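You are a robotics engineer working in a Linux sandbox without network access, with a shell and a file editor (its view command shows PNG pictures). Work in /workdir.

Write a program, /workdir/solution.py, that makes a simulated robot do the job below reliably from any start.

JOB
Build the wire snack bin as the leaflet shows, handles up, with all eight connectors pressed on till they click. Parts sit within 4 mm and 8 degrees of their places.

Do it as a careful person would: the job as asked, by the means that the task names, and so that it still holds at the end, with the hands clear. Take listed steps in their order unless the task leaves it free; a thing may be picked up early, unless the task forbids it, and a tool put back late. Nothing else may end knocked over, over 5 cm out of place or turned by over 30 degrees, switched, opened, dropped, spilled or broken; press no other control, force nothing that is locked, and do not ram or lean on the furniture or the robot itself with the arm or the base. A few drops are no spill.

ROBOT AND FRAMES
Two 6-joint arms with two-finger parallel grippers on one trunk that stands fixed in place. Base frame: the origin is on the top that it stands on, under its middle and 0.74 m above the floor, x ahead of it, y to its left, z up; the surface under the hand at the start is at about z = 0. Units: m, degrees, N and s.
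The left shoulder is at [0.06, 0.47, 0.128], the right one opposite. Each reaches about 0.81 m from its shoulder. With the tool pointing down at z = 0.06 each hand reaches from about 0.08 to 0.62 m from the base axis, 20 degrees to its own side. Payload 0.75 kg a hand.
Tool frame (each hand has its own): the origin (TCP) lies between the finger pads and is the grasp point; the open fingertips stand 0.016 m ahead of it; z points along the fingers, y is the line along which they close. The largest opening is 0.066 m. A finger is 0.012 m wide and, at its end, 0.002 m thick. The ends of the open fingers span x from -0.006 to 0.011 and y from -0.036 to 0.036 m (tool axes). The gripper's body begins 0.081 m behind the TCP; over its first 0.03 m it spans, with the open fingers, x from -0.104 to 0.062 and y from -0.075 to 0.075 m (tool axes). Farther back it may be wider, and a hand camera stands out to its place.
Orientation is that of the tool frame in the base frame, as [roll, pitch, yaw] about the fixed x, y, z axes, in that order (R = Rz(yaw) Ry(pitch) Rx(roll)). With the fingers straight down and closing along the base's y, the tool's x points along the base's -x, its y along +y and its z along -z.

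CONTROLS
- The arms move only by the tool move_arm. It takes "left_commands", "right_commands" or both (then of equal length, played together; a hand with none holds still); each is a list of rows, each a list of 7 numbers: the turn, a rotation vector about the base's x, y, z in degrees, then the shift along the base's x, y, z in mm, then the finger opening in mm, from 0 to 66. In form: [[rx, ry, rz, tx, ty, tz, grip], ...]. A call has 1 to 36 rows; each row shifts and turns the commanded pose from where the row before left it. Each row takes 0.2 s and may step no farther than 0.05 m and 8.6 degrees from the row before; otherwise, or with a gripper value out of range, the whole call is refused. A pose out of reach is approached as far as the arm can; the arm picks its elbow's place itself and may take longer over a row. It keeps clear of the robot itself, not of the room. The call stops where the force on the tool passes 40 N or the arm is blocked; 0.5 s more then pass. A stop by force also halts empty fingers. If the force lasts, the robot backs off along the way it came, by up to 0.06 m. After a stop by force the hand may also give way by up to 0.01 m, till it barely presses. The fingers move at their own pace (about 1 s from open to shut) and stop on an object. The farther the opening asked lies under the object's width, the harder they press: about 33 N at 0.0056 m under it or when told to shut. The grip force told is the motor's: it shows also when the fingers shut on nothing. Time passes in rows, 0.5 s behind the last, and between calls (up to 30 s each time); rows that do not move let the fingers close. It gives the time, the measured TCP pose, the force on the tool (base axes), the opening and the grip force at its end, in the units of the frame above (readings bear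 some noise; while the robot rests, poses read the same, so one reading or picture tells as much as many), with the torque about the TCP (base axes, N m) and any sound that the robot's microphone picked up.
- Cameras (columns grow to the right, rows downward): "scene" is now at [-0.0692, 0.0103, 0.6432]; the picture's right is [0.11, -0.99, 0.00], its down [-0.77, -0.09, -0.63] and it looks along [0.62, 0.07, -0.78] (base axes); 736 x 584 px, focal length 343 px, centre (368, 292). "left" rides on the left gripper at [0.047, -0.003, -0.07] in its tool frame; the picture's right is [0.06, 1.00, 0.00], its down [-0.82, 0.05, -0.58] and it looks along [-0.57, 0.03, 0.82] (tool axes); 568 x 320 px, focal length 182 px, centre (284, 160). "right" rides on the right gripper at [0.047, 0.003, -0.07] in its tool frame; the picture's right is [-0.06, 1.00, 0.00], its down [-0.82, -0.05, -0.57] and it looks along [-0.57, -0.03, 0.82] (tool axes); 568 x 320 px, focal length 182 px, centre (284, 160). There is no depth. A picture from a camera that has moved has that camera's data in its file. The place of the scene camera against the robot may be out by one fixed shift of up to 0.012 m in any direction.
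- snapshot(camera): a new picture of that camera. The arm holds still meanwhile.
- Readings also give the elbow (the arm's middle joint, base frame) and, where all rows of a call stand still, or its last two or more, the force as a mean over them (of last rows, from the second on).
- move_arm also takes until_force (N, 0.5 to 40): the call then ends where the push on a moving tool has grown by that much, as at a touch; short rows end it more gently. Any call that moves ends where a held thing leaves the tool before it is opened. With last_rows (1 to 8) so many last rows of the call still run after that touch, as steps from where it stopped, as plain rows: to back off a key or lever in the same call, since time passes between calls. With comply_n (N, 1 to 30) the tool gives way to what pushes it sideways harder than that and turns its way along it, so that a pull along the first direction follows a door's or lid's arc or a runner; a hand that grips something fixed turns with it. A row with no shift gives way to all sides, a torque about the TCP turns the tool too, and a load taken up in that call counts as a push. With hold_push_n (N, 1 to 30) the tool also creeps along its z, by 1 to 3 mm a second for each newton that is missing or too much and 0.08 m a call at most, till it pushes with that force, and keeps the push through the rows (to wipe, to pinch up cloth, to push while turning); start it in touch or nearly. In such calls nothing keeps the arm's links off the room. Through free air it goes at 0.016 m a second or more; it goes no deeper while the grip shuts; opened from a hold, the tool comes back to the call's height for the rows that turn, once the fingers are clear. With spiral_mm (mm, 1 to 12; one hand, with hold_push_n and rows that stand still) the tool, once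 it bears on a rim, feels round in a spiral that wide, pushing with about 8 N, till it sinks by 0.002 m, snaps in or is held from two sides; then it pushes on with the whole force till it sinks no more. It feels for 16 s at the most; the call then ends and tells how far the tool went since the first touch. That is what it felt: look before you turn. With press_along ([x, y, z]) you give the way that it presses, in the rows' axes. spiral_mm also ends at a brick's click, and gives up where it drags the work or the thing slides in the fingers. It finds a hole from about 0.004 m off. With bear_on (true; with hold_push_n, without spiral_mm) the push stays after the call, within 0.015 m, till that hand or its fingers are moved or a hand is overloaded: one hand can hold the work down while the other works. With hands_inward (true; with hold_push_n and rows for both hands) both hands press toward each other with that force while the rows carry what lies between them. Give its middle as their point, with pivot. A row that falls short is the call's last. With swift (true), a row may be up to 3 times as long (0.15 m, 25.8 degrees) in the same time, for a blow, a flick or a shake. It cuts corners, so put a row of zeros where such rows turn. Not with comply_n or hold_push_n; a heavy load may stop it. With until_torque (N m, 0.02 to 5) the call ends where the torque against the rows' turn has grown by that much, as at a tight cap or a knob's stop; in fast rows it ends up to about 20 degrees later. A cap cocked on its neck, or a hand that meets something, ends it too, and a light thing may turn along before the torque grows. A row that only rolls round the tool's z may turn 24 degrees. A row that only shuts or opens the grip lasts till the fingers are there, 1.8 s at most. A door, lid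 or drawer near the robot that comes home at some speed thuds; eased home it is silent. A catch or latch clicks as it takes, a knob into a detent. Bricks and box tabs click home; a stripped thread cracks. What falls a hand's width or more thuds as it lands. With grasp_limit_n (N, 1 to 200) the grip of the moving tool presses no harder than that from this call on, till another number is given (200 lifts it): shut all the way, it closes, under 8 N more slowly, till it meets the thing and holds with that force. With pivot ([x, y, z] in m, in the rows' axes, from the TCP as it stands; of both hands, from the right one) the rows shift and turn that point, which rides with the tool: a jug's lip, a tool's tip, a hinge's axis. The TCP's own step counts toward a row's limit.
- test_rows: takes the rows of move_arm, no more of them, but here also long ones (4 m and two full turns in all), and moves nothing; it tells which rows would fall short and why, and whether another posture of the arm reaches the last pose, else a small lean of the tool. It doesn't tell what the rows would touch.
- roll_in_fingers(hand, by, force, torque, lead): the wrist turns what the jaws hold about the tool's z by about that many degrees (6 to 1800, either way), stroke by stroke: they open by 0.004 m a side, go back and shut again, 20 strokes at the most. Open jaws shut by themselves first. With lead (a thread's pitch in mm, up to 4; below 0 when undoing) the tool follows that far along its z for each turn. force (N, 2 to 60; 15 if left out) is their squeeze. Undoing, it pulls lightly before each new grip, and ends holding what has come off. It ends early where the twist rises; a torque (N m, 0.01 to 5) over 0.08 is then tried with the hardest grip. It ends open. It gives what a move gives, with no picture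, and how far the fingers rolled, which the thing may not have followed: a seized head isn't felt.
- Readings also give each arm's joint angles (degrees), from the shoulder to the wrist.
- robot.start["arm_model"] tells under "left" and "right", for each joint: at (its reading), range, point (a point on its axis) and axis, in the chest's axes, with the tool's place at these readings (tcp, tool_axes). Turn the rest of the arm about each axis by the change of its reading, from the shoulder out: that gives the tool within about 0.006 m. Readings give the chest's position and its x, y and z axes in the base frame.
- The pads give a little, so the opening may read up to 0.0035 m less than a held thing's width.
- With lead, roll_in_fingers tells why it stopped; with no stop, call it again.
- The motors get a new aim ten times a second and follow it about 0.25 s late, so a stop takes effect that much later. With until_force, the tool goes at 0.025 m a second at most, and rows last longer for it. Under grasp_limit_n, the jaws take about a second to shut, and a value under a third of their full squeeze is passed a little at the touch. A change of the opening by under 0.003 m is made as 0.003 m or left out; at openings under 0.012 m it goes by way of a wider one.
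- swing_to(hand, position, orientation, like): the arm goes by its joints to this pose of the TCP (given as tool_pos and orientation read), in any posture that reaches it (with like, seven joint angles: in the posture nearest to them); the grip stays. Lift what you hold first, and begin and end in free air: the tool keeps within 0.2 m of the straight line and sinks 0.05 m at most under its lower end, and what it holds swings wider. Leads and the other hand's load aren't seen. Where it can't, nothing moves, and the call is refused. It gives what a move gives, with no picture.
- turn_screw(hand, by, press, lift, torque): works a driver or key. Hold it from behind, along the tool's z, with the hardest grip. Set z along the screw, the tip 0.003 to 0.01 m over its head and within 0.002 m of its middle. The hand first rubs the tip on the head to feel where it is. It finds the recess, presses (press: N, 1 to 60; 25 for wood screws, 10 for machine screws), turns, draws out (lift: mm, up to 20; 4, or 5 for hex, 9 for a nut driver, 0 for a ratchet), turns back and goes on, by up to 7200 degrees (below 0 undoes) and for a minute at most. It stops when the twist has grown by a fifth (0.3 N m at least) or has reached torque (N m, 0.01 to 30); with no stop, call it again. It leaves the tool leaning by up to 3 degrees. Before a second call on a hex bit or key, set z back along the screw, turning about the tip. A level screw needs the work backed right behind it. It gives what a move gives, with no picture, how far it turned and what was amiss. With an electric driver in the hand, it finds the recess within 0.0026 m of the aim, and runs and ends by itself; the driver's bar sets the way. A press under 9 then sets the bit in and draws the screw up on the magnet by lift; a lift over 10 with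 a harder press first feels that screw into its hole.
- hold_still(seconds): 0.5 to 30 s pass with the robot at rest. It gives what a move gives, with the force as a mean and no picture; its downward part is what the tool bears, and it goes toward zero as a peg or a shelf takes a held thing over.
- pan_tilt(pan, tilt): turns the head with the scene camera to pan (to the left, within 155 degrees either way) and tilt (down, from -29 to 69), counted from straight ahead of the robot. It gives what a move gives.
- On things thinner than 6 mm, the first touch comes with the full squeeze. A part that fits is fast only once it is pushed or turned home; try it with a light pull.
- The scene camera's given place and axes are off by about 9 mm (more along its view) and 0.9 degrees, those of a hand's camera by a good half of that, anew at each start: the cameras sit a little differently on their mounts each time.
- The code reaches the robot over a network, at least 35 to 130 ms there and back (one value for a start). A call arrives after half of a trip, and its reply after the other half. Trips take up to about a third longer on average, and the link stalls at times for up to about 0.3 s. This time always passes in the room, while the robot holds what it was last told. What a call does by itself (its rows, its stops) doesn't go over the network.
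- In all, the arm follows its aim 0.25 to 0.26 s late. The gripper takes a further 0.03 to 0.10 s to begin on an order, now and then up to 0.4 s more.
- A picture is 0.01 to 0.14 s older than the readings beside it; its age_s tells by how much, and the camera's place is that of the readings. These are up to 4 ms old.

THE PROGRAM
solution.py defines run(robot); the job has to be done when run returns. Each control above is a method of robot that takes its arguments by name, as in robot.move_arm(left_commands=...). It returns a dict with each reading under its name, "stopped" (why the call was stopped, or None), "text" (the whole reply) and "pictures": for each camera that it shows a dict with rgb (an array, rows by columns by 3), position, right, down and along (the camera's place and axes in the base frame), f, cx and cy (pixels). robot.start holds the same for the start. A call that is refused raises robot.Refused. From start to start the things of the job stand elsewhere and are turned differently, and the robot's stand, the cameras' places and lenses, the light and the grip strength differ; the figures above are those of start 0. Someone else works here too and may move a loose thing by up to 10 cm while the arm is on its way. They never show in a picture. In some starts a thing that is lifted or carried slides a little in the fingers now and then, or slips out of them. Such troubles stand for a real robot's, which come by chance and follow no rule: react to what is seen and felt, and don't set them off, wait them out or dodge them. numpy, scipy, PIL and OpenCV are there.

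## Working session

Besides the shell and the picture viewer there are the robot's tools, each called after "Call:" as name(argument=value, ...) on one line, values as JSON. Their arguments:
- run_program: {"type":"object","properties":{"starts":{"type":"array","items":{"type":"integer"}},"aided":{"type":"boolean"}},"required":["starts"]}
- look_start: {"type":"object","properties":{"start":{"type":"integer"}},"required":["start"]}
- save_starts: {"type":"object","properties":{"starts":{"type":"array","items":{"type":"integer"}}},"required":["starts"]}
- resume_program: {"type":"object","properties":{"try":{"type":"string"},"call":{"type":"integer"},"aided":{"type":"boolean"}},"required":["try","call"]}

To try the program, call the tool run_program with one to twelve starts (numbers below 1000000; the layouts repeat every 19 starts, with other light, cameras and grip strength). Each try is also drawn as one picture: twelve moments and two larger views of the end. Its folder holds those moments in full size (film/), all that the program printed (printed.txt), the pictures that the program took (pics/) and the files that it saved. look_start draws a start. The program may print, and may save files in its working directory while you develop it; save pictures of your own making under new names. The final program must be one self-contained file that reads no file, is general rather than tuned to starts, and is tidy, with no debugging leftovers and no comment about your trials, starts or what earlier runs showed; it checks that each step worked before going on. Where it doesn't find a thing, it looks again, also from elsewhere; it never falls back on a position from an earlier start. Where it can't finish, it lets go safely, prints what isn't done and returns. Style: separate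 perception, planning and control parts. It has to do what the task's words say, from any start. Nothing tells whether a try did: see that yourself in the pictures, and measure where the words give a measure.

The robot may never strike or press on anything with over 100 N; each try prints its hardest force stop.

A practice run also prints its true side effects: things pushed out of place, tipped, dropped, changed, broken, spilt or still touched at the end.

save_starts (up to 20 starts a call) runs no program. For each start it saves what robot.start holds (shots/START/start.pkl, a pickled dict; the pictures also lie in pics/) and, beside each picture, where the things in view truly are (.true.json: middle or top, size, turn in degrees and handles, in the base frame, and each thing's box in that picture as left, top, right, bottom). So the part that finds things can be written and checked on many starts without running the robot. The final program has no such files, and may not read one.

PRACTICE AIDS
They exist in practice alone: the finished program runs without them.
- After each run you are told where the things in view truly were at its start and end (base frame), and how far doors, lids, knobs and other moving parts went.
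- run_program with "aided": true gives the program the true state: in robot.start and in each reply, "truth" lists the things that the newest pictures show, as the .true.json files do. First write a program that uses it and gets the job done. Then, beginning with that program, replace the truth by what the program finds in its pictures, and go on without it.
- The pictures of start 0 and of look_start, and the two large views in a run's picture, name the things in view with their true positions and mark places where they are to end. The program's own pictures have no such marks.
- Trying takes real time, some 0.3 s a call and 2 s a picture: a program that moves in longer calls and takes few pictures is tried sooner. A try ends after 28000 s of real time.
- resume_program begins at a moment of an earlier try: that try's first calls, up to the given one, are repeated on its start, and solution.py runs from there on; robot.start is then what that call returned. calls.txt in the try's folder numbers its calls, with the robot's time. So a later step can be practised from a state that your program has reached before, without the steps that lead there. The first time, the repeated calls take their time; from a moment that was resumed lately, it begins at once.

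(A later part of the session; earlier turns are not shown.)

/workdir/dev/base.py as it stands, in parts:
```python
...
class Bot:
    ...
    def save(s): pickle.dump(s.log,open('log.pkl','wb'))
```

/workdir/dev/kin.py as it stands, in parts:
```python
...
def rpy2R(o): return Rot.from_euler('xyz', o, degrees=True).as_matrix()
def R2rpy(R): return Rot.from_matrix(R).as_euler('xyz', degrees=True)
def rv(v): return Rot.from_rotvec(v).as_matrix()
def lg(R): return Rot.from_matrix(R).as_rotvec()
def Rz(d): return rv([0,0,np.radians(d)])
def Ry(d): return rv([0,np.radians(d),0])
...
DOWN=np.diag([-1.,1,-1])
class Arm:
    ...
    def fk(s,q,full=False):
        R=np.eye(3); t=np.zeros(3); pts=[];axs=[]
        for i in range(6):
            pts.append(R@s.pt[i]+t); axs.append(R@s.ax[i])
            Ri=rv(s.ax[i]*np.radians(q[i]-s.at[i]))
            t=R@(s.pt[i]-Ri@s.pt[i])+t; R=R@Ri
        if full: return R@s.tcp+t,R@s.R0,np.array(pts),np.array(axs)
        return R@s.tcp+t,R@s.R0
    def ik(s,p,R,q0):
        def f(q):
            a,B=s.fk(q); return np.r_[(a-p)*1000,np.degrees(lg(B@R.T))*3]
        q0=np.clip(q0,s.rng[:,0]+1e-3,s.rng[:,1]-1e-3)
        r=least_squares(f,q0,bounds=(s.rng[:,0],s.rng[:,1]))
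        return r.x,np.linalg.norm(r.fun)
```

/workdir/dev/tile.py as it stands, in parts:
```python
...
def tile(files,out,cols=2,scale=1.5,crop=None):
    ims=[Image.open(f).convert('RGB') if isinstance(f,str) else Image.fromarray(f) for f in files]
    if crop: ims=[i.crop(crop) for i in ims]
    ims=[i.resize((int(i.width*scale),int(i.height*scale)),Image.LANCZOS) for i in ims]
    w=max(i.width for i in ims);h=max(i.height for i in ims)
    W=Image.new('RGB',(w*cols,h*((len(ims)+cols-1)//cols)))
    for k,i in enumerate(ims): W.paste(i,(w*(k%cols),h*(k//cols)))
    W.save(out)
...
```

Call:
run_program(starts=[0], aided=true)

```text
start 0: the program ran to its end; ended at 111 s after 128 calls; force stops 0; side effects: none; picture: runs/005_start0/film.png
truly, at the start (base frame, m): wire floor panel middle [0.518, 0.068, 0.008], turned -168.0 degrees; long wire panel middle [0.519, -0.265, 0.073], turned 173.0 degrees; short wire panel middle [0.525, -0.217, 0.062], turned 173.0 degrees; long wire panel middle [0.53, -0.169, 0.073], turned 173.0 degrees; short wire panel middle [0.536, -0.122, 0.062], turned 173.0 degrees; foot connector middle [0.619, 0.372, 0.022], turned 92.0 degrees; top connector middle [0.323, 0.387, 0.015], turned -87.0 degrees; foot connector middle [0.615, 0.452, 0.022], turned 92.0 degrees; top connector middle [0.485, 0.43, 0.019], turned 70.0 degrees; foot connector middle [0.474, 0.362, 0.022], turned -59.0 degrees; top connector middle [0.334, 0.455, 0.015], turned 159.0 degrees; foot connector middle [0.546, 0.404, 0.022], turned 14.0 degrees; top connector middle [0.481, 0.473, 0.019], turned -105.0 degrees; wire bin leaflet middle [0.187, 0.121, 0.133], turned 94.0 degrees; panel tray middle [0.527, -0.196,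 0.011], turned 83.0 degrees; connector tray middle [0.517, 0.408, 0.006], turned 92.0 degrees
truly, at the end (base frame, m): wire floor panel middle [0.518, 0.068, 0.008], turned -168.0 degrees; long wire panel middle [0.519, -0.265, 0.073], turned 173.0 degrees; short wire panel middle [0.525, -0.217, 0.062], turned 173.0 degrees; long wire panel middle [0.53, -0.169, 0.073], turned 173.0 degrees; short wire panel middle [0.536, -0.122, 0.062], turned 173.0 degrees; foot connector middle [0.619, 0.372, 0.022], turned 92.0 degrees; top connector middle [0.323, 0.387, 0.015], turned -87.0 degrees; foot connector middle [0.615, 0.452, 0.022], turned 92.0 degrees; top connector middle [0.485, 0.43, 0.019], turned 70.0 degrees; foot connector middle [0.474, 0.362, 0.022], turned -59.0 degrees; top connector middle [0.334, 0.455, 0.015], turned 159.0 degrees; foot connector middle [0.546, 0.404, 0.022], turned 14.0 degrees; top connector middle [0.481, 0.473, 0.019], turned -105.0 degrees; panel tray middle [0.527, -0.196, 0.011], turned 83.0 degrees; wire bin leaflet middle [0.187, 0.121, 0.133], turned 94.0 degrees; connector tray middle [0.517, 0.408, 0.006], turned 92.0 degrees
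go left [0.4  0.25 0.2 ] err [-5.5  2.8 -1.1] [ 0.3  0.3 -0.1] q [33.1  8.1 85.4 -0.1 87.1 32.9] F [-2.9, 1.7, -1.8] w 0.0659 None []
go left [0.52 0.1  0.1 ] err [-6.1  6.3 -4.6] [0.4 1.2 0. ] q [38.4 32.1 71.9  1.2 52.2 -2.1] F [-3.8, 2.5, -0.7] w 0.0659 None []
```

```bash
cd /workdir; python3 -c "
import pickle,numpy as np
np.set_printoptions(precision=2,suppress=True,linewidth=200)
o=pickle.load(open('runs/005_start0/hyst.pkl','rb'))
q0=o[-5][0]; print(q0)
for j in range(6):
    print('joint',j)
    s=o[20*j:20*j+20]
    print(np.array([x[0][j]-q0[j] for x in s])); print(np.array([x[1][j]-q0[j] for x in s]))
    print('others sd',np.std([x[1] for x in s],axis=0))
for x in o[120:]: print(x[0]-q0,x[1]-q0,x[2:])
print(np.array([x[2] for x in o[20:40]]).T)
try:
    import matplotlib; print('mpl')
except Exception as e: print(e)
"; pip list 2>/dev/null | head -40; which gcc g++ cc
```

```text
[38.68 32.99 69.75  0.56 52.28 -1.62]
joint 0
[ 0.25  0.5   0.75  1.    1.25  1.    0.75  0.5   0.25  0.   -0.25 -0.5  -0.75 -1.   -1.25 -1.   -0.75 -0.5  -0.25  0.  ]
[-0.07  0.15  0.41  0.67  0.99  1.    0.67  0.45  0.14  0.04 -0.23 -0.48 -0.78 -0.99 -1.26 -1.27 -1.01 -0.84 -0.57 -0.24]
others sd [0.71 0.13 0.21 0.08 0.15 0.16]
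joint 1
[ 0.4  0.8  1.2  1.6  2.   1.6  1.2  0.8  0.4  0.  -0.4 -0.8 -1.2 -1.6 -2.  -1.6 -1.2 -0.8 -0.4  0. ]
[-0.22  0.05  0.43  0.87  1.23  1.26  1.25  1.25  1.23  1.25  1.21  1.22  0.98  0.12  0.05 -0.1  -0.14 -0.17 -0.15 -0.17]
others sd [0.02 0.62 0.11 0.06 0.23 0.05]
joint 2
[ 0.4  0.8  1.2  1.6  2.   1.6  1.2  0.8  0.4  0.  -0.4 -0.8 -1.2 -1.6 -2.  -1.6 -1.2 -0.8 -0.4  0. ]
[ 1.47  1.84  2.27  2.76  3.03  2.99  2.48  2.44  1.58  1.52  0.94  0.75  0.13 -0.02 -0.12 -0.24 -0.05 -0.14  0.89  0.97]
others sd [0.02 0.06 1.1  0.05 0.19 0.05]
joint 3
[ 0.25  0.5   0.75  1.    1.25  1.    0.75  0.5   0.25  0.   -0.25 -0.5  -0.75 -1.   -1.25 -1.   -0.75 -0.5  -0.25  0.  ]
[ 0.53  1.29  1.21  1.54  1.83  1.83  1.54  1.27  0.86  0.86  0.58  0.3   0.04 -0.26 -0.53 -0.53  0.07  0.    0.68  0.61]
others sd [0.02 0.05 0.08 0.72 0.19 0.1 ]
joint 4
[ 0.25  0.5   0.75  1.    1.25  1.    0.75  0.5   0.25  0.   -0.25 -0.5  -0.75 -1.   -1.25 -1.   -0.75 -0.5  -0.25  0.  ]
[-0.49 -0.38  0.05  0.21  0.84  0.7   0.73  0.34  0.35 -0.07 -0.53 -0.69 -1.09 -1.06 -1.54 -1.56 -1.41 -1.42 -0.81 -0.79]
others sd [0.02 0.03 0.05 0.16 0.77 0.04]
joint 5
[ 0.25  0.5   0.75  1.    1.25  1.    0.75  0.5   0.25  0.   -0.25 -0.5  -0.75 -1.   -1.25 -1.   -0.75 -0.5  -0.25  0.  ]
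[-0.41 -0.41  0.07  0.08  0.42  0.43  0.43 -0.09 -0.09 -0.45 -0.45 -0.85 -1.54 -1.55 -1.5  -1.5  -1.49 -1.32 -0.97 -0.43]
others sd [0.02 0.03 0.05 0.17 0.14 0.69]
[0. 0. 0. 0. 0. 0.] [-0.15  0.25  1.24  0.46 -0.64 -0.4 ] ([-0.3, -0.6, 0.3], [-0.04, -0.01, 0.0], 99.8)
[0. 0. 0. 0. 0. 0.] [-0.13  0.22  1.31  0.45 -0.68 -0.39] ([0.3, 0.6, -0.8], [-0.05, 0.0, 0.05], 104.3)
[ 0. -4.  0.  0.  0.  0.] [-0.12 -2.31  1.32  0.59 -0.76 -0.35] ([4.1, -3.7, -0.2], [0.06, 0.1, 0.0], 105.3)
[ 0. -4.  0.  0.  0.  0.] [-0.13 -2.34  1.3   0.6  -0.72 -0.36] ([3.4, -3.7, 0.1], [0.08, 0.08, 0.0], 106.1)
[ 0. -4.  0.  0.  0.  0.] [-0.12 -2.42  1.44  0.6  -0.87 -0.36] ([2.4, -3.3, 0.3], [0.02, 0.06, -0.03], 106.8)
[ 0. -4.  0.  0.  0.  0.] [-0.14 -2.56  1.46  0.61 -0.85 -0.38] ([2.1, -2.1, -1.6], [0.05, 0.04, -0.04], 111.4)
[[-1.   1.2 -0.9 -1.2  1.1 -2.  -1.  -1.6 -0.5  0.6  0.1  1.1  0.4  5.1  0.8  1.4  3.7  3.2 -0.6 -3.2]
 [ 0.9 -0.5  0.9  2.2  0.1  2.6  0.7  0.5  1.  -0.6  0.4 -0.3 -1.  -3.1 -1.9 -0.4 -2.7 -2.4  0.6  2.7]
 [ 1.8  2.4 -0.1  0.6  0.7 -0.6  0.6 -1.  -1.3  0.6 -1.8 -0.6 -1.8 -0.3 -2.1 -1.7  0.6  1.2 -1.  -0.2]]
No module named 'matplotlib'which: no gcc in (/usr/local/sbin:/usr/local/bin:/usr/sbin:/usr/bin:/sbin:/bin)
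which: no g++ in (/usr/local/sbin:/usr/local/bin:/usr/sbin:/usr/bin:/sbin:/bin)
which: no cc in (/usr/local/sbin:/usr/local/bin:/usr/sbin:/usr/bin:/sbin:/bin)
```

```bash
cd /workdir/runs/002_start0/pics; python3 -c "
import sys; sys.path.insert(0,'/workdir/dev')
from PIL import Image
import numpy as np
def g(f,box,s,gam=1):
    im=Image.open(f).convert('RGB').crop(box); im=im.resize((im.width*s,im.height*s),Image.BICUBIC)
    return Image.fromarray((255*(np.array(im)/255.)**gam).astype('uint8'))
W=Image.new('RGB',(1500,1100))
W.paste(g('010_left.png',(200,150,380,320),4),(0,0))
W.paste(g('024_left.png',(240,20,340,125),7,0.5),(730,0))
W.paste(g('035_left.png',(210,0,340,105),4,0.6),(0,680))
W.paste(g('029_left.png',(245,100,325,190),4,0.5),(540,740))
W.paste(g('022_left.png',(350,35,455,125),4,1),(880,740))
W.save('/tmp/a.png')"
```

```text
(no output)
```

View /tmp/a.png

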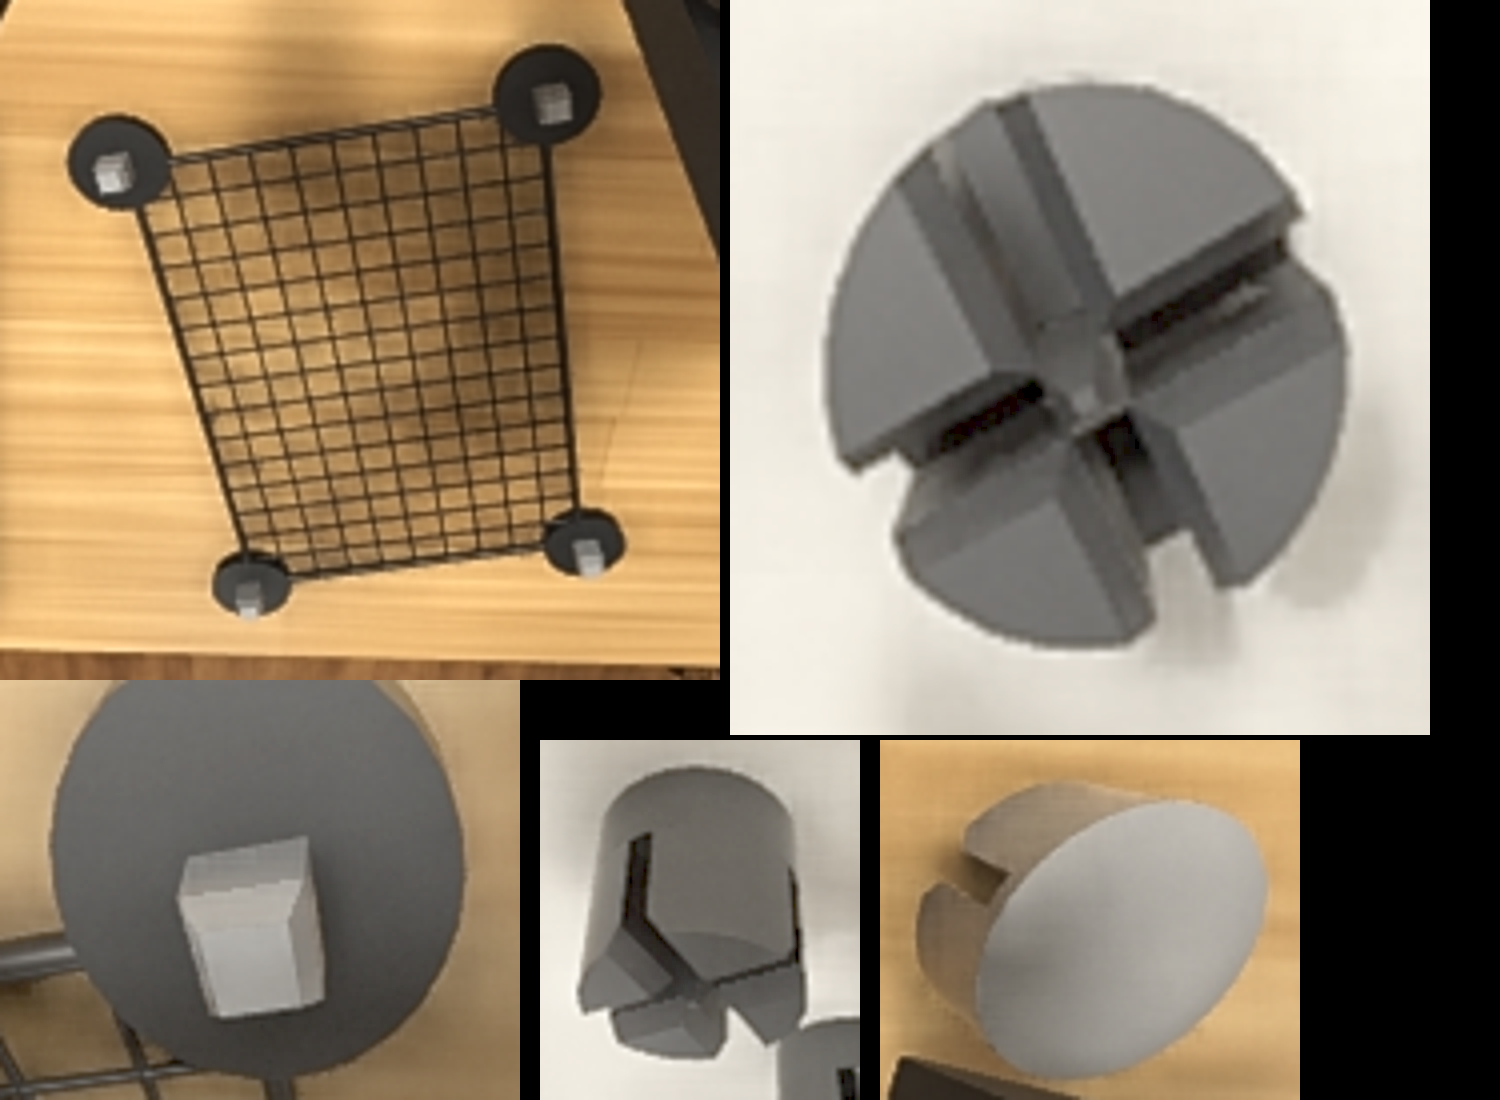

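```bash
cd /workdir
cat > dev/base.py <<'EOF'
import pickle
HAND_PTS=np.array([[x,y,z] for x in(-0.104,-0.02,0.062) for y in(-0.075,0,0.075) for z in(-0.081,-0.13)]+[[0,y,0.016] for y in(-0.036,0.036)]+[[0,y,-0.04] for y in(-0.06,0.06)])
def tool(head,tilt): return Rz(head)@Ry(-tilt)@DOWN
class Bot:
    def __init__(s, robot):
        s.r=robot; s.last=robot.start; s.arm={k:Arm(robot.start,k) for k in ('left','right')}
        s.cmd={k:s.pose(k) for k in s.arm}; s.grip={k:66. for k in s.arm}
        s.log=[('start',None,None,robot.start)]; s.verbose=False
    def pose(s,k): return np.array(s.last[k+'_tool_pos']),rpy2R(s.last[k+'_orientation'])
    def q(s,k): return np.array(s.last[k+'_joint angles'])[[0,1,3,4,5,6]]
    def rows(s,k,p,R,g=None,step=0.04,turn=7.):
        p0,R0=s.cmd[k]; d=np.array(p)-p0; w=np.degrees(lg(R@R0.T))
        n=max(1,int(np.ceil(max(np.linalg.norm(d)/step,np.linalg.norm(w)/turn))))
        if g is not None: s.grip[k]=g
        s.cmd[k]=(np.array(p,float),R)
        return [[*(w/n),*(d*1000/n),s.grip[k]] for _ in range(n)]
    def send(s,k,rows,**kw):
        for i in range(0,len(rows),36):
            s.last=s.r.move_arm(**{k+'_commands':[[float(x) for x in r] for r in rows[i:i+36]]},**kw)
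            s.log.append(('move',k,s.cmd[k],s.last))
        a,B=s.pose(k); p,R=s.cmd[k]
        if s.verbose or s.last['stopped']: print('go',k,np.round(p,4),'err',np.round((a-p)*1000,1),np.round(np.degrees(lg(B@R.T)),1),'F',s.last[k+'_ft_force'],'w',s.last[k+'_width'],s.last['stopped'])
        return s.last
    def go(s,k,p,R,g=None,step=0.04,turn=7.,**kw):
        return s.send(k,s.rows(k,p,R,g,step,turn),**kw)
    def goq(s,k,q):
        A=s.arm[k]; q0,_=A.ik(*s.cmd[k],s.q(k)); n=int(np.abs(q-q0).max()/5)+1; rows=[]
        for i in range(1,n+1): rows+=s.rows(k,*A.fk(q0+(q-q0)*i/n))
        return s.send(k,rows+[[0,0,0,0,0,0,s.grip[k]]])
    def snap(s,c):
        r=s.r.snapshot(camera=c); s.log.append(('snap',c,s.last,r)); return r
    def save(s): pickle.dump(s.log,open('log.pkl','wb'))
EOF
cat > dev/exp1.py <<'EOF'
def run(robot):
    b=Bot(robot); rng=np.random.default_rng(1)
    T=robot.start['truth']
    fl=[t for t in T if t['name']=='wire floor panel'][0]; c=np.array(fl['centre'])
    pan=[t for t in T if 'wire panel' in t['name']]
    home={'left':np.array([0,-10,85,0,100,0.]),'right':np.array([0,-10,85,0,100,0.])}
    for k in home:
        p,R=b.pose(k); b.go(k,[p[0]+0.03,p[1],0.3],R); b.goq(k,home[k])
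    b.snap('scene')
    def clear(A,q):
        p,R,pts,_=A.fk(q,True); P=np.vstack([p+HAND_PTS@R.T,np.linspace(pts[2],pts[4],8)-[0,0,0.04]])
        if P[:,2].min()<0.05: return False
        if np.any((P[:,1]<0.36)&(P[:,1]>-0.25)&(P[:,2]<0.3)&(P[:,0]<0.335-0.5*P[:,2])): return False
        for t in pan:
            L=(P-t['centre'])@Rz(t['yaw'])
            if np.any((np.abs(L[:,0])<0.14)&(np.abs(L[:,1])<0.04)&(P[:,2]<0.18)): return False
        return True
    for k in home:
        A=b.arm[k]; sh=A.pt[1]; rad=np.degrees(np.arctan2(c[1]-sh[1],c[0]-sh[0])); n=0
        q=b.q(k); q[0]=abs(rad); b.goq(k,q)
        while n<22:
            R=tool(rad+rng.uniform(-70,70),rng.uniform(-10,42))@Rz(rng.uniform(-1,1)*(90 if n%3==2 else 0))
            cam_dir=R@np.array([-0.57,0,0.82]); dn=R@np.array([-0.82,0,-0.57])
            d=cam_dir+dn*rng.uniform(-0.5,0.1)
            if d[2]>-0.4: continue
            h=rng.uniform(0.11,0.3); cam=c+rng.uniform(-0.03,0.03,3)*[1,1,0]+d/d[2]*h
            p=cam-R@np.array([0.047,0,-0.07])
            q,e=A.ik(p,R,np.array([abs(rad),30,70,0,60,0.]))
            if e>0.1 or q[2]<25 or q[4]<15: continue
            q0=b.q(k)
            if not all(clear(A,q0+(q-q0)*a) for a in np.linspace(0.1,1,10)): continue
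            b.goq(k,q); b.snap(k); n+=1
        p,R=b.pose(k); u=(sh-p)*[1,1,0]; b.go(k,np.r_[(p+0.1*u)[:2],0.24],R)
        q=home[k].copy(); q[0]=30; b.goq(k,q); b.goq(k,home[k])
    b.save()
EOF
cat dev/kin.py dev/base.py dev/exp1.py > solution.py
```

```text
(no output)
```

Call:
run_program(starts=[0,2,8], aided=true)

```text
start 0: the program ran to its end; ended at 191 s after 101 calls; force stops 0; side effects: none; picture: runs/006_start0/film.png
truly, at the start (base frame, m): wire floor panel middle [0.518, 0.068, 0.008], turned -168.0 degrees; long wire panel middle [0.519, -0.265, 0.073], turned 173.0 degrees; short wire panel middle [0.525, -0.217, 0.062], turned 173.0 degrees; long wire panel middle [0.53, -0.169, 0.073], turned 173.0 degrees; short wire panel middle [0.536, -0.122, 0.062], turned 173.0 degrees; foot connector middle [0.619, 0.372, 0.022], turned 92.0 degrees; top connector middle [0.323, 0.387, 0.015], turned -87.0 degrees; foot connector middle [0.615, 0.452, 0.022], turned 92.0 degrees; top connector middle [0.485, 0.43, 0.019], turned 70.0 degrees; foot connector middle [0.474, 0.362, 0.022], turned -59.0 degrees; top connector middle [0.334, 0.455, 0.015], turned 159.0 degrees; foot connector middle [0.546, 0.404, 0.022], turned 14.0 degrees; top connector middle [0.481, 0.473, 0.019], turned -105.0 degrees; wire bin leaflet middle [0.187, 0.121, 0.133], turned 94.0 degrees; panel tray middle [0.527, -0.196, 0.011], turned 83.0 degrees; connector tray middle [0.517, 0.408, 0.006], turned 92.0 degrees
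truly, at the end (base frame, m): wire floor panel middle [0.532, 0.154, 0.008], turned -159.0 degrees; long wire panel middle [0.519, -0.265, 0.073], turned 173.0 degrees; short wire panel middle [0.525, -0.217, 0.062], turned 173.0 degrees; long wire panel middle [0.53, -0.169, 0.073], turned 173.0 degrees; short wire panel middle [0.536, -0.122, 0.062], turned 173.0 degrees; foot connector middle [0.619, 0.372, 0.022], turned 92.0 degrees; top connector middle [0.323, 0.387, 0.015], turned -87.0 degrees; foot connector middle [0.615, 0.452, 0.022], turned 92.0 degrees; top connector middle [0.485, 0.43, 0.019], turned 70.0 degrees; foot connector middle [0.474, 0.362, 0.022], turned -59.0 degrees; top connector middle [0.334, 0.455, 0.015], turned 159.0 degrees; foot connector middle [0.546, 0.404, 0.022], turned 14.0 degrees; top connector middle [0.481, 0.473, 0.019], turned -105.0 degrees; connector tray middle [0.517, 0.408, 0.006], turned 92.0 degrees; panel tray middle [0.527, -0.196, 0.011], turned 83.0 degrees

start 2: the simulator could not run this start; take another

start 8: the program ran to its end; ended at 194 s after 101 calls; force stops 0; side effects: none; picture: runs/006_start8/film.png
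truly, at the start (base frame, m): wire floor panel middle [0.493, 0.085, 0.008], turned 148.0 degrees; long wire panel middle [0.516, -0.285, 0.073], turned 178.0 degrees; short wire panel middle [0.518, -0.238, 0.062], turned 178.0 degrees; long wire panel middle [0.52, -0.19, 0.073], turned 178.0 degrees; short wire panel middle [0.521, -0.142, 0.062], turned 178.0 degrees; foot connector middle [0.33, 0.479, 0.018], turned 123.0 degrees; top connector middle [0.475, 0.341, 0.019], turned 90.0 degrees; foot connector middle [0.599, 0.399, 0.022], turned -52.0 degrees; top connector middle [0.417, 0.345, 0.019], turned 132.0 degrees; foot connector middle [0.542, 0.342, 0.022], turned 90.0 degrees; top connector middle [0.408, 0.425, 0.019], turned -170.0 degrees; foot connector middle [0.542, 0.422, 0.022], turned 90.0 degrees; top connector middle [0.332, 0.385, 0.015], turned -162.0 degrees; wire bin leaflet middle [0.207, 0.124, 0.133], turned 88.0 degrees; panel tray middle [0.518, -0.216, 0.011], turned 88.0 degrees; connector tray middle [0.509, 0.382, 0.006], turned 90.0 degrees
truly, at the end (base frame, m): wire floor panel middle [0.493, 0.085, 0.008], turned 148.0 degrees; long wire panel middle [0.516, -0.285, 0.073], turned 178.0 degrees; short wire panel middle [0.518, -0.238, 0.062], turned 178.0 degrees; long wire panel middle [0.52, -0.19, 0.073], turned 178.0 degrees; short wire panel middle [0.521, -0.142, 0.062], turned 178.0 degrees; foot connector middle [0.33, 0.479, 0.018], turned 123.0 degrees; top connector middle [0.475, 0.341, 0.019], turned 90.0 degrees; foot connector middle [0.599, 0.399, 0.022], turned -52.0 degrees; top connector middle [0.417, 0.345, 0.019], turned 132.0 degrees; foot connector middle [0.542, 0.342, 0.022], turned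 90.0 degrees; top connector middle [0.408, 0.425, 0.019], turned -170.0 degrees; foot connector middle [0.542, 0.422, 0.022], turned 90.0 degrees; top connector middle [0.332, 0.385, 0.015], turned -162.0 degrees; connector tray middle [0.509, 0.382, 0.006], turned 90.0 degrees; panel tray middle [0.518, -0.216, 0.011], turned 88.0 degrees; wire bin leaflet middle [0.207, 0.124, 0.133], turned 88.0 degrees
```

```bash
ls /workdir/runs
```

```text
002_start0
003_start0
004_start0
005_start0
006_start0
006_start2
006_start8
```

```bash
cd /workdir/runs; ls -la --time-style=full-iso 006_start0 006_start2 006_start8 005_start0 004_start0| cut -c30-; ls -la --time-style=full-iso 006_start2/* | head; tail -3 006_start2/*.txt; ls -la --time-style=full-iso 006_start0/pics | sed -n '4,8p;90,100p' | cut -c30-; python3 -c "
import pickle
L=pickle.load(open('006_start0/log.pkl','rb'))
p=None
for i,e in enumerate(L):
    t=[t for t in e[3].get('truth',[]) if 'floor' in t['name']]
    if t and (t[0]['centre'],t[0]['yaw'])!=p:
        p=(t[0]['centre'],t[0]['yaw']); print(i,e[0],e[1],e[3].get('time'),p,e[3].get('left_tool_pos'),e[3].get('left_ft_force'),e[3]['text'][-100:])
"; head -12 006_start0/calls.txt
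```

```text
096 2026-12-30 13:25:00.233416708 +0000 .
096 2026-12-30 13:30:30.989430659 +0000 ..
421 1970-01-01 00:00:00.000000000 +0000 calls.txt
096 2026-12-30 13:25:00.221416708 +0000 film
274 1970-01-01 00:00:00.000000000 +0000 film.png
105 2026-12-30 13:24:54.635424690 +0000 log.pkl
096 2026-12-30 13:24:54.624406452 +0000 pics
194 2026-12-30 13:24:54.093942863 +0000 printed.txt
726 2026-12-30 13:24:25.914488227 +0000 solution.py



096 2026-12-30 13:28:28.417425489 +0000 .
096 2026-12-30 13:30:30.989430659 +0000 ..
447 1970-01-01 00:00:00.000000000 +0000 calls.txt
096 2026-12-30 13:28:28.373425487 +0000 film
924 1970-01-01 00:00:00.000000000 +0000 film.png
102 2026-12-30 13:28:21.015811555 +0000 hyst.pkl
354 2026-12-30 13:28:21.016072545 +0000 log.pkl
096 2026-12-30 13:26:43.186664222 +0000 pics
265 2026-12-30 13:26:46.479019007 +0000 printed.txt
892 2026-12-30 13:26:42.874382898 +0000 solution.py



4096 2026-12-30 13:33:52.685439166 +0000 .
4096 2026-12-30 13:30:30.989430659 +0000 ..
1954 1970-01-01 00:00:00.000000000 +0000 calls.txt
4096 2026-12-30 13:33:52.669439166 +0000 film
7225 1970-01-01 00:00:00.000000000 +0000 film.png
9176 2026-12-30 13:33:43.661438786 +0000 log.pkl
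4096 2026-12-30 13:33:38.822441237 +0000 pics
   0 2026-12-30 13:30:30.038817439 +0000 printed.txt
5454 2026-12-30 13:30:29.740606666 +0000 solution.py



 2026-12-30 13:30:31.289430672 +0000 .
 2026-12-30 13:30:30.989430659 +0000 ..
 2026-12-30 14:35:04.125594022 +0000 .link
 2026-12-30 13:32:06.293249405 +0000 pics
 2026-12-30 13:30:31.259781002 +0000 printed.txt
 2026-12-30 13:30:30.994904723 +0000 solution.py



4096 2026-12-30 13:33:53.553439203 +0000 .
4096 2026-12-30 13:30:30.989430659 +0000 ..
1954 1970-01-01 00:00:00.000000000 +0000 calls.txt
4096 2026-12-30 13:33:53.517439202 +0000 film
5277 1970-01-01 00:00:00.000000000 +0000 film.png
1023 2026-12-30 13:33:44.509438822 +0000 log.pkl
4096 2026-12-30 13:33:39.370838790 +0000 pics
   0 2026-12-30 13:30:30.561430641 +0000 printed.txt
5454 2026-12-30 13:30:30.287778927 +0000 solution.py
-rw-r--r-- 1 agent agent    0 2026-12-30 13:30:31.259781002 +0000 006_start2/printed.txt
-rw-r--r-- 1 agent agent 5454 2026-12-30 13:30:30.994904723 +0000 006_start2/solution.py

006_start2/pics:
total 8380
drwxr-xr-x 2 agent agent   4096 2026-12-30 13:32:06.293249405 +0000 .
drwxr-xr-x 4 agent agent   4096 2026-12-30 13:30:31.289430672 +0000 ..
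-rw-r--r-- 1 agent agent    198 1970-01-01 00:00:00.000000000 +0000 000_left.json
-rw-r--r-- 1 agent agent 294534 1970-01-01 00:00:00.000000000 +0000 000_left.png
-rw-r--r-- 1 agent agent    201 1970-01-01 00:00:00.000000000 +0000 000_right.json
96 1970-01-01 00:00:00.000000000 +0000 000_left.json
04 1970-01-01 00:00:00.000000000 +0000 000_left.png
00 1970-01-01 00:00:00.000000000 +0000 000_right.json
15 1970-01-01 00:00:00.000000000 +0000 000_right.png
99 1970-01-01 00:00:00.000000000 +0000 000_scene.json
97 1970-01-01 00:00:00.000000000 +0000 114_right.json
18 1970-01-01 00:00:00.000000000 +0000 114_right.png
99 1970-01-01 00:00:00.000000000 +0000 116_right.json
85 1970-01-01 00:00:00.000000000 +0000 116_right.png
96 1970-01-01 00:00:00.000000000 +0000 118_right.json
92 1970-01-01 00:00:00.000000000 +0000 118_right.png
98 1970-01-01 00:00:00.000000000 +0000 120_right.json
37 1970-01-01 00:00:00.000000000 +0000 120_right.png
98 1970-01-01 00:00:00.000000000 +0000 123_right.json
47 1970-01-01 00:00:00.000000000 +0000 123_right.png
0 start None 0.0 ([0.518, 0.068, 0.008], -168.0) [0.2996, 0.2931, 0.3123] [0.2, -0.4, 0.9]  0.1279]
chest axes: [[1.0, 0.0, 0.0], [0.0, 1.0, 0.0], [0.0, 0.0, 1.0]]
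head pan, tilt: [6.4, 51.2]
37 move left 71.9 ([0.532, 0.154, 0.008], -159.0) [0.524, 0.2483, 0.1183] [-4.0, 0.3, -0.2]  0.1279]
chest axes: [[1.0, 0.0, 0.0], [0.0, 1.0, 0.0], [0.0, 0.0, 1.0]]
head pan, tilt: [6.4, 51.2]
1 0.8 s move_arm
2 2.9 s move_arm
3 4.1 s move_arm
4 5.5 s move_arm
5 5.5 s snapshot
6 8.1 s move_arm
7 10.3 s move_arm
8 10.3 s snapshot
9 12.5 s move_arm
10 12.6 s snapshot
11 17.6 s move_arm
12 17.6 s snapshot
```

```bash
cd /workdir; ps aux | grep -i python | head -5
cat > dev/vis.py <<'EOF'
import cv2, numpy as np
from kin import *
class View:
    def __init__(s,pic,mask=None):
        s.rgb=pic['rgb']; s.f=pic['f']; s.c=np.array([pic['cx']-0.5,pic['cy']-0.5])
        s.R=Rot.from_matrix(np.array([pic['right'],pic['down'],pic['along']]).T).as_matrix(); s.t=np.array(pic['position'],float)
        s.g=s.rgb.astype(np.float32)@np.float32([0.5,0.4,0.1]); s.h,s.w=s.g.shape
        s.mask=np.zeros(s.g.shape,bool) if mask is None else mask
    def proj(s,P):
        X=(P-s.t)@s.R; z=np.maximum(X[...,2],1e-3)
        return s.c+s.f*X[...,:2]/z[...,None],z
    def ray(s,uv):
        uv=np.asarray(uv,float)
        return np.concatenate([(uv-s.c)/s.f,np.ones(uv.shape[:-1]+(1,))],-1)@s.R.T
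    def at_height(s,uv,z):
        d=s.ray(uv); return s.t+d*((z-s.t[2])/d[...,2])[...,None]
    def sample(s,img,uv):
        sh=uv.shape[:-1]; m=uv.reshape(sh[0],-1,2).astype(np.float32)
        return cv2.remap(img,m[...,0],m[...,1],cv2.INTER_LINEAR,borderMode=cv2.BORDER_REPLICATE).reshape(sh)
    def free(s,uv,m=2):
        u=np.rint(uv).astype(int); ok=(u[...,0]>=m)&(u[...,0]<s.w-m)&(u[...,1]>=m)&(u[...,1]<s.h-m)
        return ok&~s.mask[np.clip(u[...,1],0,s.h-1),np.clip(u[...,0],0,s.w-1)]
def wire(a,b,r,step=0.005):
    a,b=np.array(a,float),np.array(b,float); n=max(2,int(np.linalg.norm(b-a)/step))
    P=a+(b-a)*((np.arange(n)+.5)/n)[:,None]; T=np.tile((b-a)/np.linalg.norm(b-a),(n,1))
    return np.c_[P,T,np.zeros((n,3)),np.full(n,r)]
def outline(eye,c,r,z0,z1,n=40):
    a=np.arange(n)*2*np.pi/n; D=np.c_[np.cos(a),np.sin(a),0*a]; T=np.c_[-D[:,1],D[:,0],0*a]
    P=np.r_[c,0]+r*D; facing=((eye-P)*D).sum(1)>0; P[:,2]=np.where(facing,z0,z1)
    return np.c_[P,T,D,np.zeros(n)]
def measure(v,F,reach):
    """F rows: point, tangent, outward (0 for wires), radius. -> normal, found position, weight"""
    uv,z=v.proj(F[:,:3]); t=v.proj(F[:,:3]+1e-4*F[:,3:6])[0]-uv; t/=np.linalg.norm(t,axis=1)[:,None]+1e-12
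    n=np.c_[-t[:,1],t[:,0]]; o=v.proj(F[:,:3]+1e-4*F[:,6:9])[0]-uv
    n*=np.where((o*n).sum(1)<0,-1,1)[:,None]
    s=np.arange(-reach,reach+.01,.5); ridge=F[:,9]>0
    w=np.where(ridge,np.maximum(F[:,9]*v.f/z,0.5),0)
    base=uv[:,None]+s[None,:,None]*n[:,None]
    def at(off): return sum(v.sample(v.g,base+(off[:,None]*n+k*t)[:,None]) for k in(-1,0,1))/3
    d=np.where(ridge,w+1.2,0.8); A,B=at(-d),at(d)
    C=(at(-0.6*w)+at(0.6*w))/2
    resp=np.where(ridge[:,None],((A+B)/2-C-0.25*np.abs(A-B))/((A+B)/2+10),(B-A)/(np.max(B,axis=1,keepdims=True)+10))
    k=np.argmax((resp*np.exp(-0.25*(s/reach)**2))[:,1:-1],1)+1; i=np.arange(len(F))
    a,b,c=resp[i,k-1],resp[i,k],resp[i,k+1]; den=a-2*b+c
    off=s[k]+0.5*np.clip(0.5*(a-c)/np.where(den<-1e-6,den,-1e-6),-1,1)
    found=uv+off[:,None]*n
    vis=v.free(uv)&v.free(found)&(z>0.015)
    wt=np.clip((b-0.04)/0.15,0,1)*(b>=a)*(b>=c)*vis
    return n,found,wt,vis,off
def fit(views,model,R,t,reaches=(4,3,2,2),info=None):
    R0,t0=R,t
    info=np.diag([1/0.1**2]*3+[1/0.03**2]*3) if info is None else info
    for reach in reaches:
        data=[]
        for v in views:
            F=model((v.t-t)@R); W=np.c_[F[:,:3]@R.T+t,F[:,3:6]@R.T,F[:,6:9]@R.T,F[:,9]]
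            data.append((v,F[:,:3],*measure(v,W,reach)))
        for it in range(3):
            H=info.copy(); g=-info@np.r_[lg(R@R0.T),t-t0]; E=[]
            for v,P,n,found,wt,vis,_ in data:
                Q=P@R.T; uv,z=v.proj(Q+t); e=((found-uv)*n).sum(1)
                J3=(np.c_[n*v.f,-(n*(uv-v.c)).sum(1)]/z[:,None])@v.R.T
                J=np.c_[np.cross(Q,J3),J3]; w=wt/(1+(e/(0.15*reach*(2 if it==0 else 1)))**2)
                H+=(J*w[:,None]).T@J; g+=J.T@(w*e); E.append(np.c_[e,wt,vis])
            d=np.linalg.solve(H,g); R=rv(d[:3])@R; t=t+d[3:]
    return R,t,H,np.vstack(E)
def draw(v,F,s=2,img=None,col=(0,255,0),box=None):
    if img is None: img=cv2.resize(v.rgb,None,fx=s,fy=s,interpolation=cv2.INTER_CUBIC)
    uv,z=v.proj(F[:,:3])
    for u in (uv[z>0.01]+.5)*s-.5:
        if abs(u).max()<1e4: cv2.circle(img,(int(round(u[0]*8)),int(round(u[1]*8))),6,col,-1,cv2.LINE_AA,3)
    return img
EOF
cat > /tmp/t.py <<'EOF'
import sys; sys.path.insert(0,'/workdir/dev')
from vis import *
import pickle,json
from PIL import Image
np.set_printoptions(precision=3,suppress=True,linewidth=200)
p=json.load(open('/workdir/runs/002_start0/pics/010_left.json')); p['rgb']=np.array(Image.open('/workdir/runs/002_start0/pics/010_left.png').convert('RGB'))
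v=View(p)
uv=np.array([[120,162],[548,93],[585,540],[252,582]])/4+[200,150]-.5
W=v.at_height(uv,0.004); print(W)
obj=np.array([[.11,.075,.004],[.11,-.075,.004],[-.11,-.075,.004],[-.11,.075,.004]])
K=np.array([[v.f,0,v.c[0]],[0,v.f,v.c[1]],[0,0,1]])
ok,r,t=cv2.solvePnP(obj,uv,K,None,flags=cv2.SOLVEPNP_IPPE)
R=v.R@rv(r.ravel()); t=v.R@t.ravel()+v.t; print(R2rpy(R),t)
def model(eye):
    F=[outline(eye,c[:2],.018,0,.005) for c in obj]
    for s in(-1,1): F+=[wire([-.088,s*.075,.002],[.088,s*.075,.002],.002),wire([s*.11,-.053,.002],[s*.11,.053,.002],.002)]
    return np.vstack(F)
R,t,H,E=fit([v],model,R,t); print(R2rpy(R),t,np.median(abs(E[E[:,1]>0,0])))
x,y=np.meshgrid(np.arange(-.135,.135,.00025),np.arange(-.1,.1,.00025))
P=np.stack([x,y,0*x+.002],-1)@R.T+t
im=v.sample(v.g,v.proj(P)[0]); cv2.imwrite('/tmp/a.png',im)
from scipy.signal import find_peaks
a=im[200:600].mean(0); print(x[0][find_peaks(-a,prominence=10)[0]]*1000)
a=im[:,200:880].mean(1); print(y[:,0][find_peaks(-a,prominence=10)[0]]*1000)
EOF
python3 /tmp/t.py
```

```text
agent     1606  0.0  0.0   4320  2720 ?        S    14:36   0:00 grep -i python
[[ 0.425 -0.024  0.004]
 [ 0.39   0.127  0.004]
 [ 0.611  0.179  0.004]
 [ 0.642  0.028  0.004]]
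[178.88  -17.154  93.333] [0.51  0.076 0.015]
[-179.778  -16.648   94.222] [0.507 0.075 0.021] 0.34561584541740054
[-78.5   36.25  63.25]
[-86.   65.5][ WARN:0@0.526] global loadsave.cpp:1063 imwrite_ Unsupported depth image for selected encoder is fallbacked to CV_8U.
```

```bash
cd /workdir; sed -i 's/^ok,r,t=.*/ok,r,t=cv2.solvePnP(obj[[1,0,3,2]],uv,K,None,flags=cv2.SOLVEPNP_SQPNP)/; s/^obj=.*/obj=np.array([[.11,-.075,.004],[.11,.075,.004],[-.11,.075,.004],[-.11,-.075,.004]])/' /tmp/t.py; sed -i "s/cv2.imwrite('\/tmp\/a.png',im)/cv2.imwrite('\/tmp\/a.png',im.astype('uint8'))/" /tmp/t.py; python3 /tmp/t.py
```

```text
[[ 0.425 -0.024  0.004]
 [ 0.39   0.127  0.004]
 [ 0.611  0.179  0.004]
 [ 0.642  0.028  0.004]]
[  -1.186   -0.362 -166.718] [0.511 0.076 0.007]
[  -1.344   -0.077 -166.743] [0.513 0.076 0.007] 0.23269875308614318
[-109.    -95.75  -81.25  -66.5   -52.25  -37.75  -23.25   -8.75    5.75   20.5    35.     49.5    64.     78.5    93.    106.5 ]
[-73.25 -59.   -44.25 -29.5  -14.75   0.    14.75  29.5   44.25  59.    73.5 ]
```

```bash
cd /workdir; cat > dev/calib1.py <<'EOF'
import sys; sys.path.insert(0,'/workdir/dev')
from vis import *
import pickle,json
np.set_printoptions(precision=3,suppress=True,linewidth=200)
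CORN=np.array([[.11,-.075],[.11,.075],[-.11,.075],[-.11,-.075]])
G=dict(ax=.108,ay=.073,zf=.002,px=.0145,py=.0147,zx=.002,zy=.002,hd=.005,rd=.018)
def floor_model(eye,grid=True,G=G):
    F=[]
    for c in CORN:
        o=outline(eye,c,G['rd'],0,G['hd']); F.append(o[(np.abs(o[:,:2])>np.abs(c)+.002).any(1)])
    for s in(-1,1): F+=[wire([-.088,s*G['ay'],G['zf']],[.088,s*G['ay'],G['zf']],.002),wire([s*G['ax'],-.053,G['zf']],[s*G['ax'],.053,G['zf']],.002)]
    if grid:
        for i in range(14):
            for j in range(10): F.append(np.array([[(i-6.5)*G['px'],(j-4.5)*G['py'],G['zx'],0,1,0,0,0,0,.0007]]))
        for i in range(15):
            for j in range(9): F.append(np.array([[(i-7)*G['px'],(j-4)*G['py'],G['zy'],1,0,0,0,0,0,.0007]]))
    F=np.vstack(F)
    return F[np.linalg.norm(np.abs(F[:,:2])-CORN[1],axis=1)>.0175]
def coarse(v,R,t):
    g=cv2.GaussianBlur(v.g,(0,0),1.); bg=cv2.morphologyEx(g,cv2.MORPH_CLOSE,np.ones((9,9)))
    ridge=cv2.GaussianBlur((bg-g)/(bg+10),(0,0),1.5); ridge[v.mask]=0
    dark=cv2.GaussianBlur(np.clip((130-g)/60,-1,1),(0,0),1.5); dark[v.mask]=0
    a=np.arange(16)*np.pi/8; ring=np.c_[np.cos(a),np.sin(a)]
    ins=np.vstack([c+.014*ring for c in CORN]); out=np.vstack([c+.024*ring for c in CORN]); out=out[(np.abs(out)>CORN[1]+.002).any(1)]
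    F=floor_model(np.array([0,0,1.]),False); fr=F[F[:,9]>0][:,:2]; fo=fr+np.where(np.abs(fr)>=[.107,.072],np.sign(fr)*.008,0)
    best=(-1e9,)
    def pr(P,R,t): return v.proj(np.c_[P,np.full(len(P),.003)]@R.T+t)[0]
    sh=np.stack(np.meshgrid(np.arange(-36,37,2),np.arange(-36,37,2)),-1).reshape(-1,1,2)
    for roll in(-4,-2,0,2,4):
      for sc in(-.012,0,.012):
        R1=Rz(roll)@R; t1=t+[0,0,sc]
        def S(img,P):
            uv=pr(P,R1,t1)+sh; return (v.sample(img,uv)*v.free(uv)).sum(1)
        s=S(dark,ins)-S(dark,out)+4*(S(ridge,fr)-S(ridge,fo)); k=s.argmax()
        if s[k]>best[0]: best=(s[k],R1,t1,sh[k,0])
    _,R1,t1,d=best; P=np.c_[np.vstack([ins,fr]),np.full(len(ins)+len(fr),.003)]
    uv=v.proj(P@R1.T+t1)[0]+d; ok=v.free(uv)
    r=least_squares(lambda x:np.r_[(v.proj(P[ok]@(rv(x[:3])@R1).T+t1+x[3:])[0]-uv[ok]).ravel(),x[:3]*50,x[3:]*100],np.zeros(6)).x
    return rv(r[:3])@R1,t1+r[3:]
def load(run):
    L=pickle.load(open(f'/workdir/runs/{run}/log.pkl','rb')); out={}
    for k in('left','right'):
        S=[e for e in L if e[0]=='snap' and e[1]==k]
        mx=np.percentile([e[3]['pictures'][k]['rgb'][...,0] for e in S],85,axis=0); mask=cv2.dilate(cv2.morphologyEx((mx<130).astype('uint8'),cv2.MORPH_OPEN,np.ones((3,3))),np.ones((5,5)))>0
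        out[k]=[(View(e[3]['pictures'][k],mask),e) for e in S]
    return L,out
if __name__=='__main__':
  for run in sys.argv[1:]:
    L,D=load(run); res={}
    for k in D:
        ims=[]; res[k]=[]
        for v,e in D[k]:
            tr=[t for t in e[3]['truth'] if 'floor' in t['name']]
            if not tr: continue
            R0=Rz(tr[0]['yaw']); t0=np.r_[tr[0]['centre'][:2],0]
            R,t=coarse(v,R0,t0)
            R,t,H,E=fit([v],lambda e:floor_model(e,False),R,t,(6,4,3))
            R,t,H,E=fit([v],floor_model,R,t,(2,2,1.5))
            good=(E[:,1]>.3)&(abs(E[:,0])<.6); fr=good.sum()/max(E[:,2].sum(),1)
            print(k,'rot',np.degrees(lg(R@R0.T)),'t',(t-t0)*1000,'n',good.sum(),'frac %.2f'%fr,'med %.2f'%np.median(abs(E[good,0])))
            res[k].append(dict(R=R,t=t,H=H,R0=R0,t0=t0,v=v,e=e,fr=fr,n=good.sum()))
            F=floor_model((v.t-t)@R); F[:,:3]=F[:,:3]@R.T+t; ims.append(draw(v,F,1))
        from tile import tile; tile(ims[:12],f'/tmp/{k}.png',3,1)
    pickle.dump((L[0][3],res),open(f'/workdir/runs/{run}/fits.pkl','wb'))
EOF
time python3 dev/calib1.py 006_start0 > /tmp/o.txt; python3 dev/calib1.py 006_start8
```

```text
left rot [-0.294 -2.014  2.094] t [14.016 -1.67   1.78 ] n 392 frac 0.88 med 0.13
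left rot [-0.127 -1.594  2.342] t [11.577  1.525  1.772] n 350 frac 0.87 med 0.16
left rot [-2.004 -1.665  1.628] t [ 4.84  -0.292  3.712] n 412 frac 0.84 med 0.13
left rot [ 0.684 -0.482  2.768] t [19.186 -1.689 -6.158] n 404 frac 0.82 med 0.14
left rot [-2.384 -1.424  1.164] t [-0.766 -0.923  2.219] n 309 frac 0.84 med 0.17
left rot [ 0.337 -1.034  2.593] t [14.251  2.369 -4.684] n 388 frac 0.85 med 0.12
left rot [-1.207 -1.895  1.9  ] t [ 8.789 -0.649 -0.153] n 396 frac 0.88 med 0.11
left rot [-1.051 -1.861  1.932] t [ 9.015 -2.887 -1.074] n 319 frac 0.88 med 0.09
left rot [ 0.488 -1.442  2.458] t [22.143  1.103 -7.449] n 338 frac 0.71 med 0.12
left rot [-0.048 -1.19   2.42 ] t [14.079 -1.426  0.203] n 399 frac 0.87 med 0.16
left rot [-0.396 -1.958  2.038] t [19.51  -3.275 -0.407] n 415 frac 0.87 med 0.12
left rot [-0.566 -1.417  2.258] t [ 4.965  5.496 -1.022] n 366 frac 0.84 med 0.12
left rot [-0.725 -2.131  1.736] t [8.253 1.072 1.59 ] n 349 frac 0.80 med 0.17
left rot [-2.471 -1.313  1.01 ] t [-0.918 -3.15   0.503] n 381 frac 0.87 med 0.14
left rot [-1.051 -1.716  2.035] t [ 3.8    0.225 -0.392] n 354 frac 0.88 med 0.13
left rot [ 0.852 -0.505  2.569] t [15.542 -1.196 -6.115] n 351 frac 0.72 med 0.15
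left rot [-2.321 -1.128  0.492] t [ 0.6   -4.617  2.055] n 289 frac 0.89 med 0.13
left rot [-1.949 -1.39   1.606] t [ 9.399 -4.071  5.263] n 405 frac 0.83 med 0.12
left rot [-1.388 -1.954  1.712] t [ 3.175 -0.331 -1.287] n 311 frac 0.92 med 0.11
left rot [-2.059 -1.685  0.888] t [-0.219 -3.336  1.158] n 354 frac 0.84 med 0.14
left rot [-0.675 -1.283  2.233] t [ 1.839  1.243 -1.082] n 334 frac 0.85 med 0.13
left rot [-0.95  -1.877  2.011] t [16.475 -0.889  5.181] n 429 frac 0.85 med 0.14
right rot [-0.576 -3.649  1.345] t [ 0.976 12.595  0.726] n 364 frac 0.88 med 0.11
right rot [-0.227 -3.366  2.421] t [ 0.864 18.025  8.357] n 389 frac 0.86 med 0.11
right rot [-0.947 -3.718  1.277] t [10.868  9.393  1.881] n 441 frac 0.97 med 0.09
right rot [-0.219 -3.438  1.567] t [ 6.784 17.326  6.455] n 463 frac 0.97 med 0.08
right rot [-0.095 -3.516  1.498] t [ 7.073 18.918  9.13 ] n 479 frac 0.95 med 0.08
right rot [-0.099 -3.562  1.814] t [10.03  15.167  9.585] n 454 frac 0.94 med 0.10
right rot [-1.592 -3.803  0.928] t [ 0.311  6.777 -7.77 ] n 396 frac 0.93 med 0.08
right rot [-0.461 -3.749  1.103] t [ 5.564 13.27   4.291] n 434 frac 0.95 med 0.09
right rot [-0.819 -4.092  2.205] t [-0.788 14.601  6.853] n 452 frac 0.92 med 0.10
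right rot [-2.024 -3.667  0.63 ] t [ 7.125  3.113 -7.229] n 457 frac 0.91 med 0.10
right rot [-0.844 -3.89   2.215] t [-0.549 16.053  7.554] n 441 frac 0.89 med 0.09
right rot [-1.071 -4.34   0.357] t [ 4.791  4.157 -5.052] n 376 frac 0.96 med 0.07
right rot [-0.828 -3.86   1.905] t [ 6.288 16.998 14.568] n 461 frac 0.92 med 0.09
right rot [-1.181 -3.789  1.622] t [ 4.669 11.747  2.979] n 463 frac 0.94 med 0.10
right rot [-0.388 -3.621  1.801] t [ 6.009 16.902  8.713] n 413 frac 0.92 med 0.09
right rot [-1.235 -3.741  0.682] t [ 0.39   9.145 -4.305] n 364 frac 0.93 med 0.09
right rot [-0.484 -3.642  1.544] t [ 1.299 13.683  2.247] n 371 frac 0.89 med 0.10
right rot [-0.344 -3.813  1.933] t [ 6.431 12.985  6.116] n 386 frac 0.96 med 0.09
right rot [-1.139 -3.742  0.844] t [ 3.189  9.421 -2.832] n 388 frac 0.95 med 0.08
right rot [-0.061 -3.402  1.502] t [ 7.808 18.198  8.554] n 455 frac 0.95 med 0.07
right rot [-1.75  -3.88   1.141] t [ 6.877  5.328 -3.179] n 459 frac 0.95 med 0.08
right rot [-0.128 -3.299  2.118] t [ 5.495 19.082 10.271] n 458 frac 0.94 med 0.11
real	0m15.630s
user	0m13.097s
sys	0m3.565s
```

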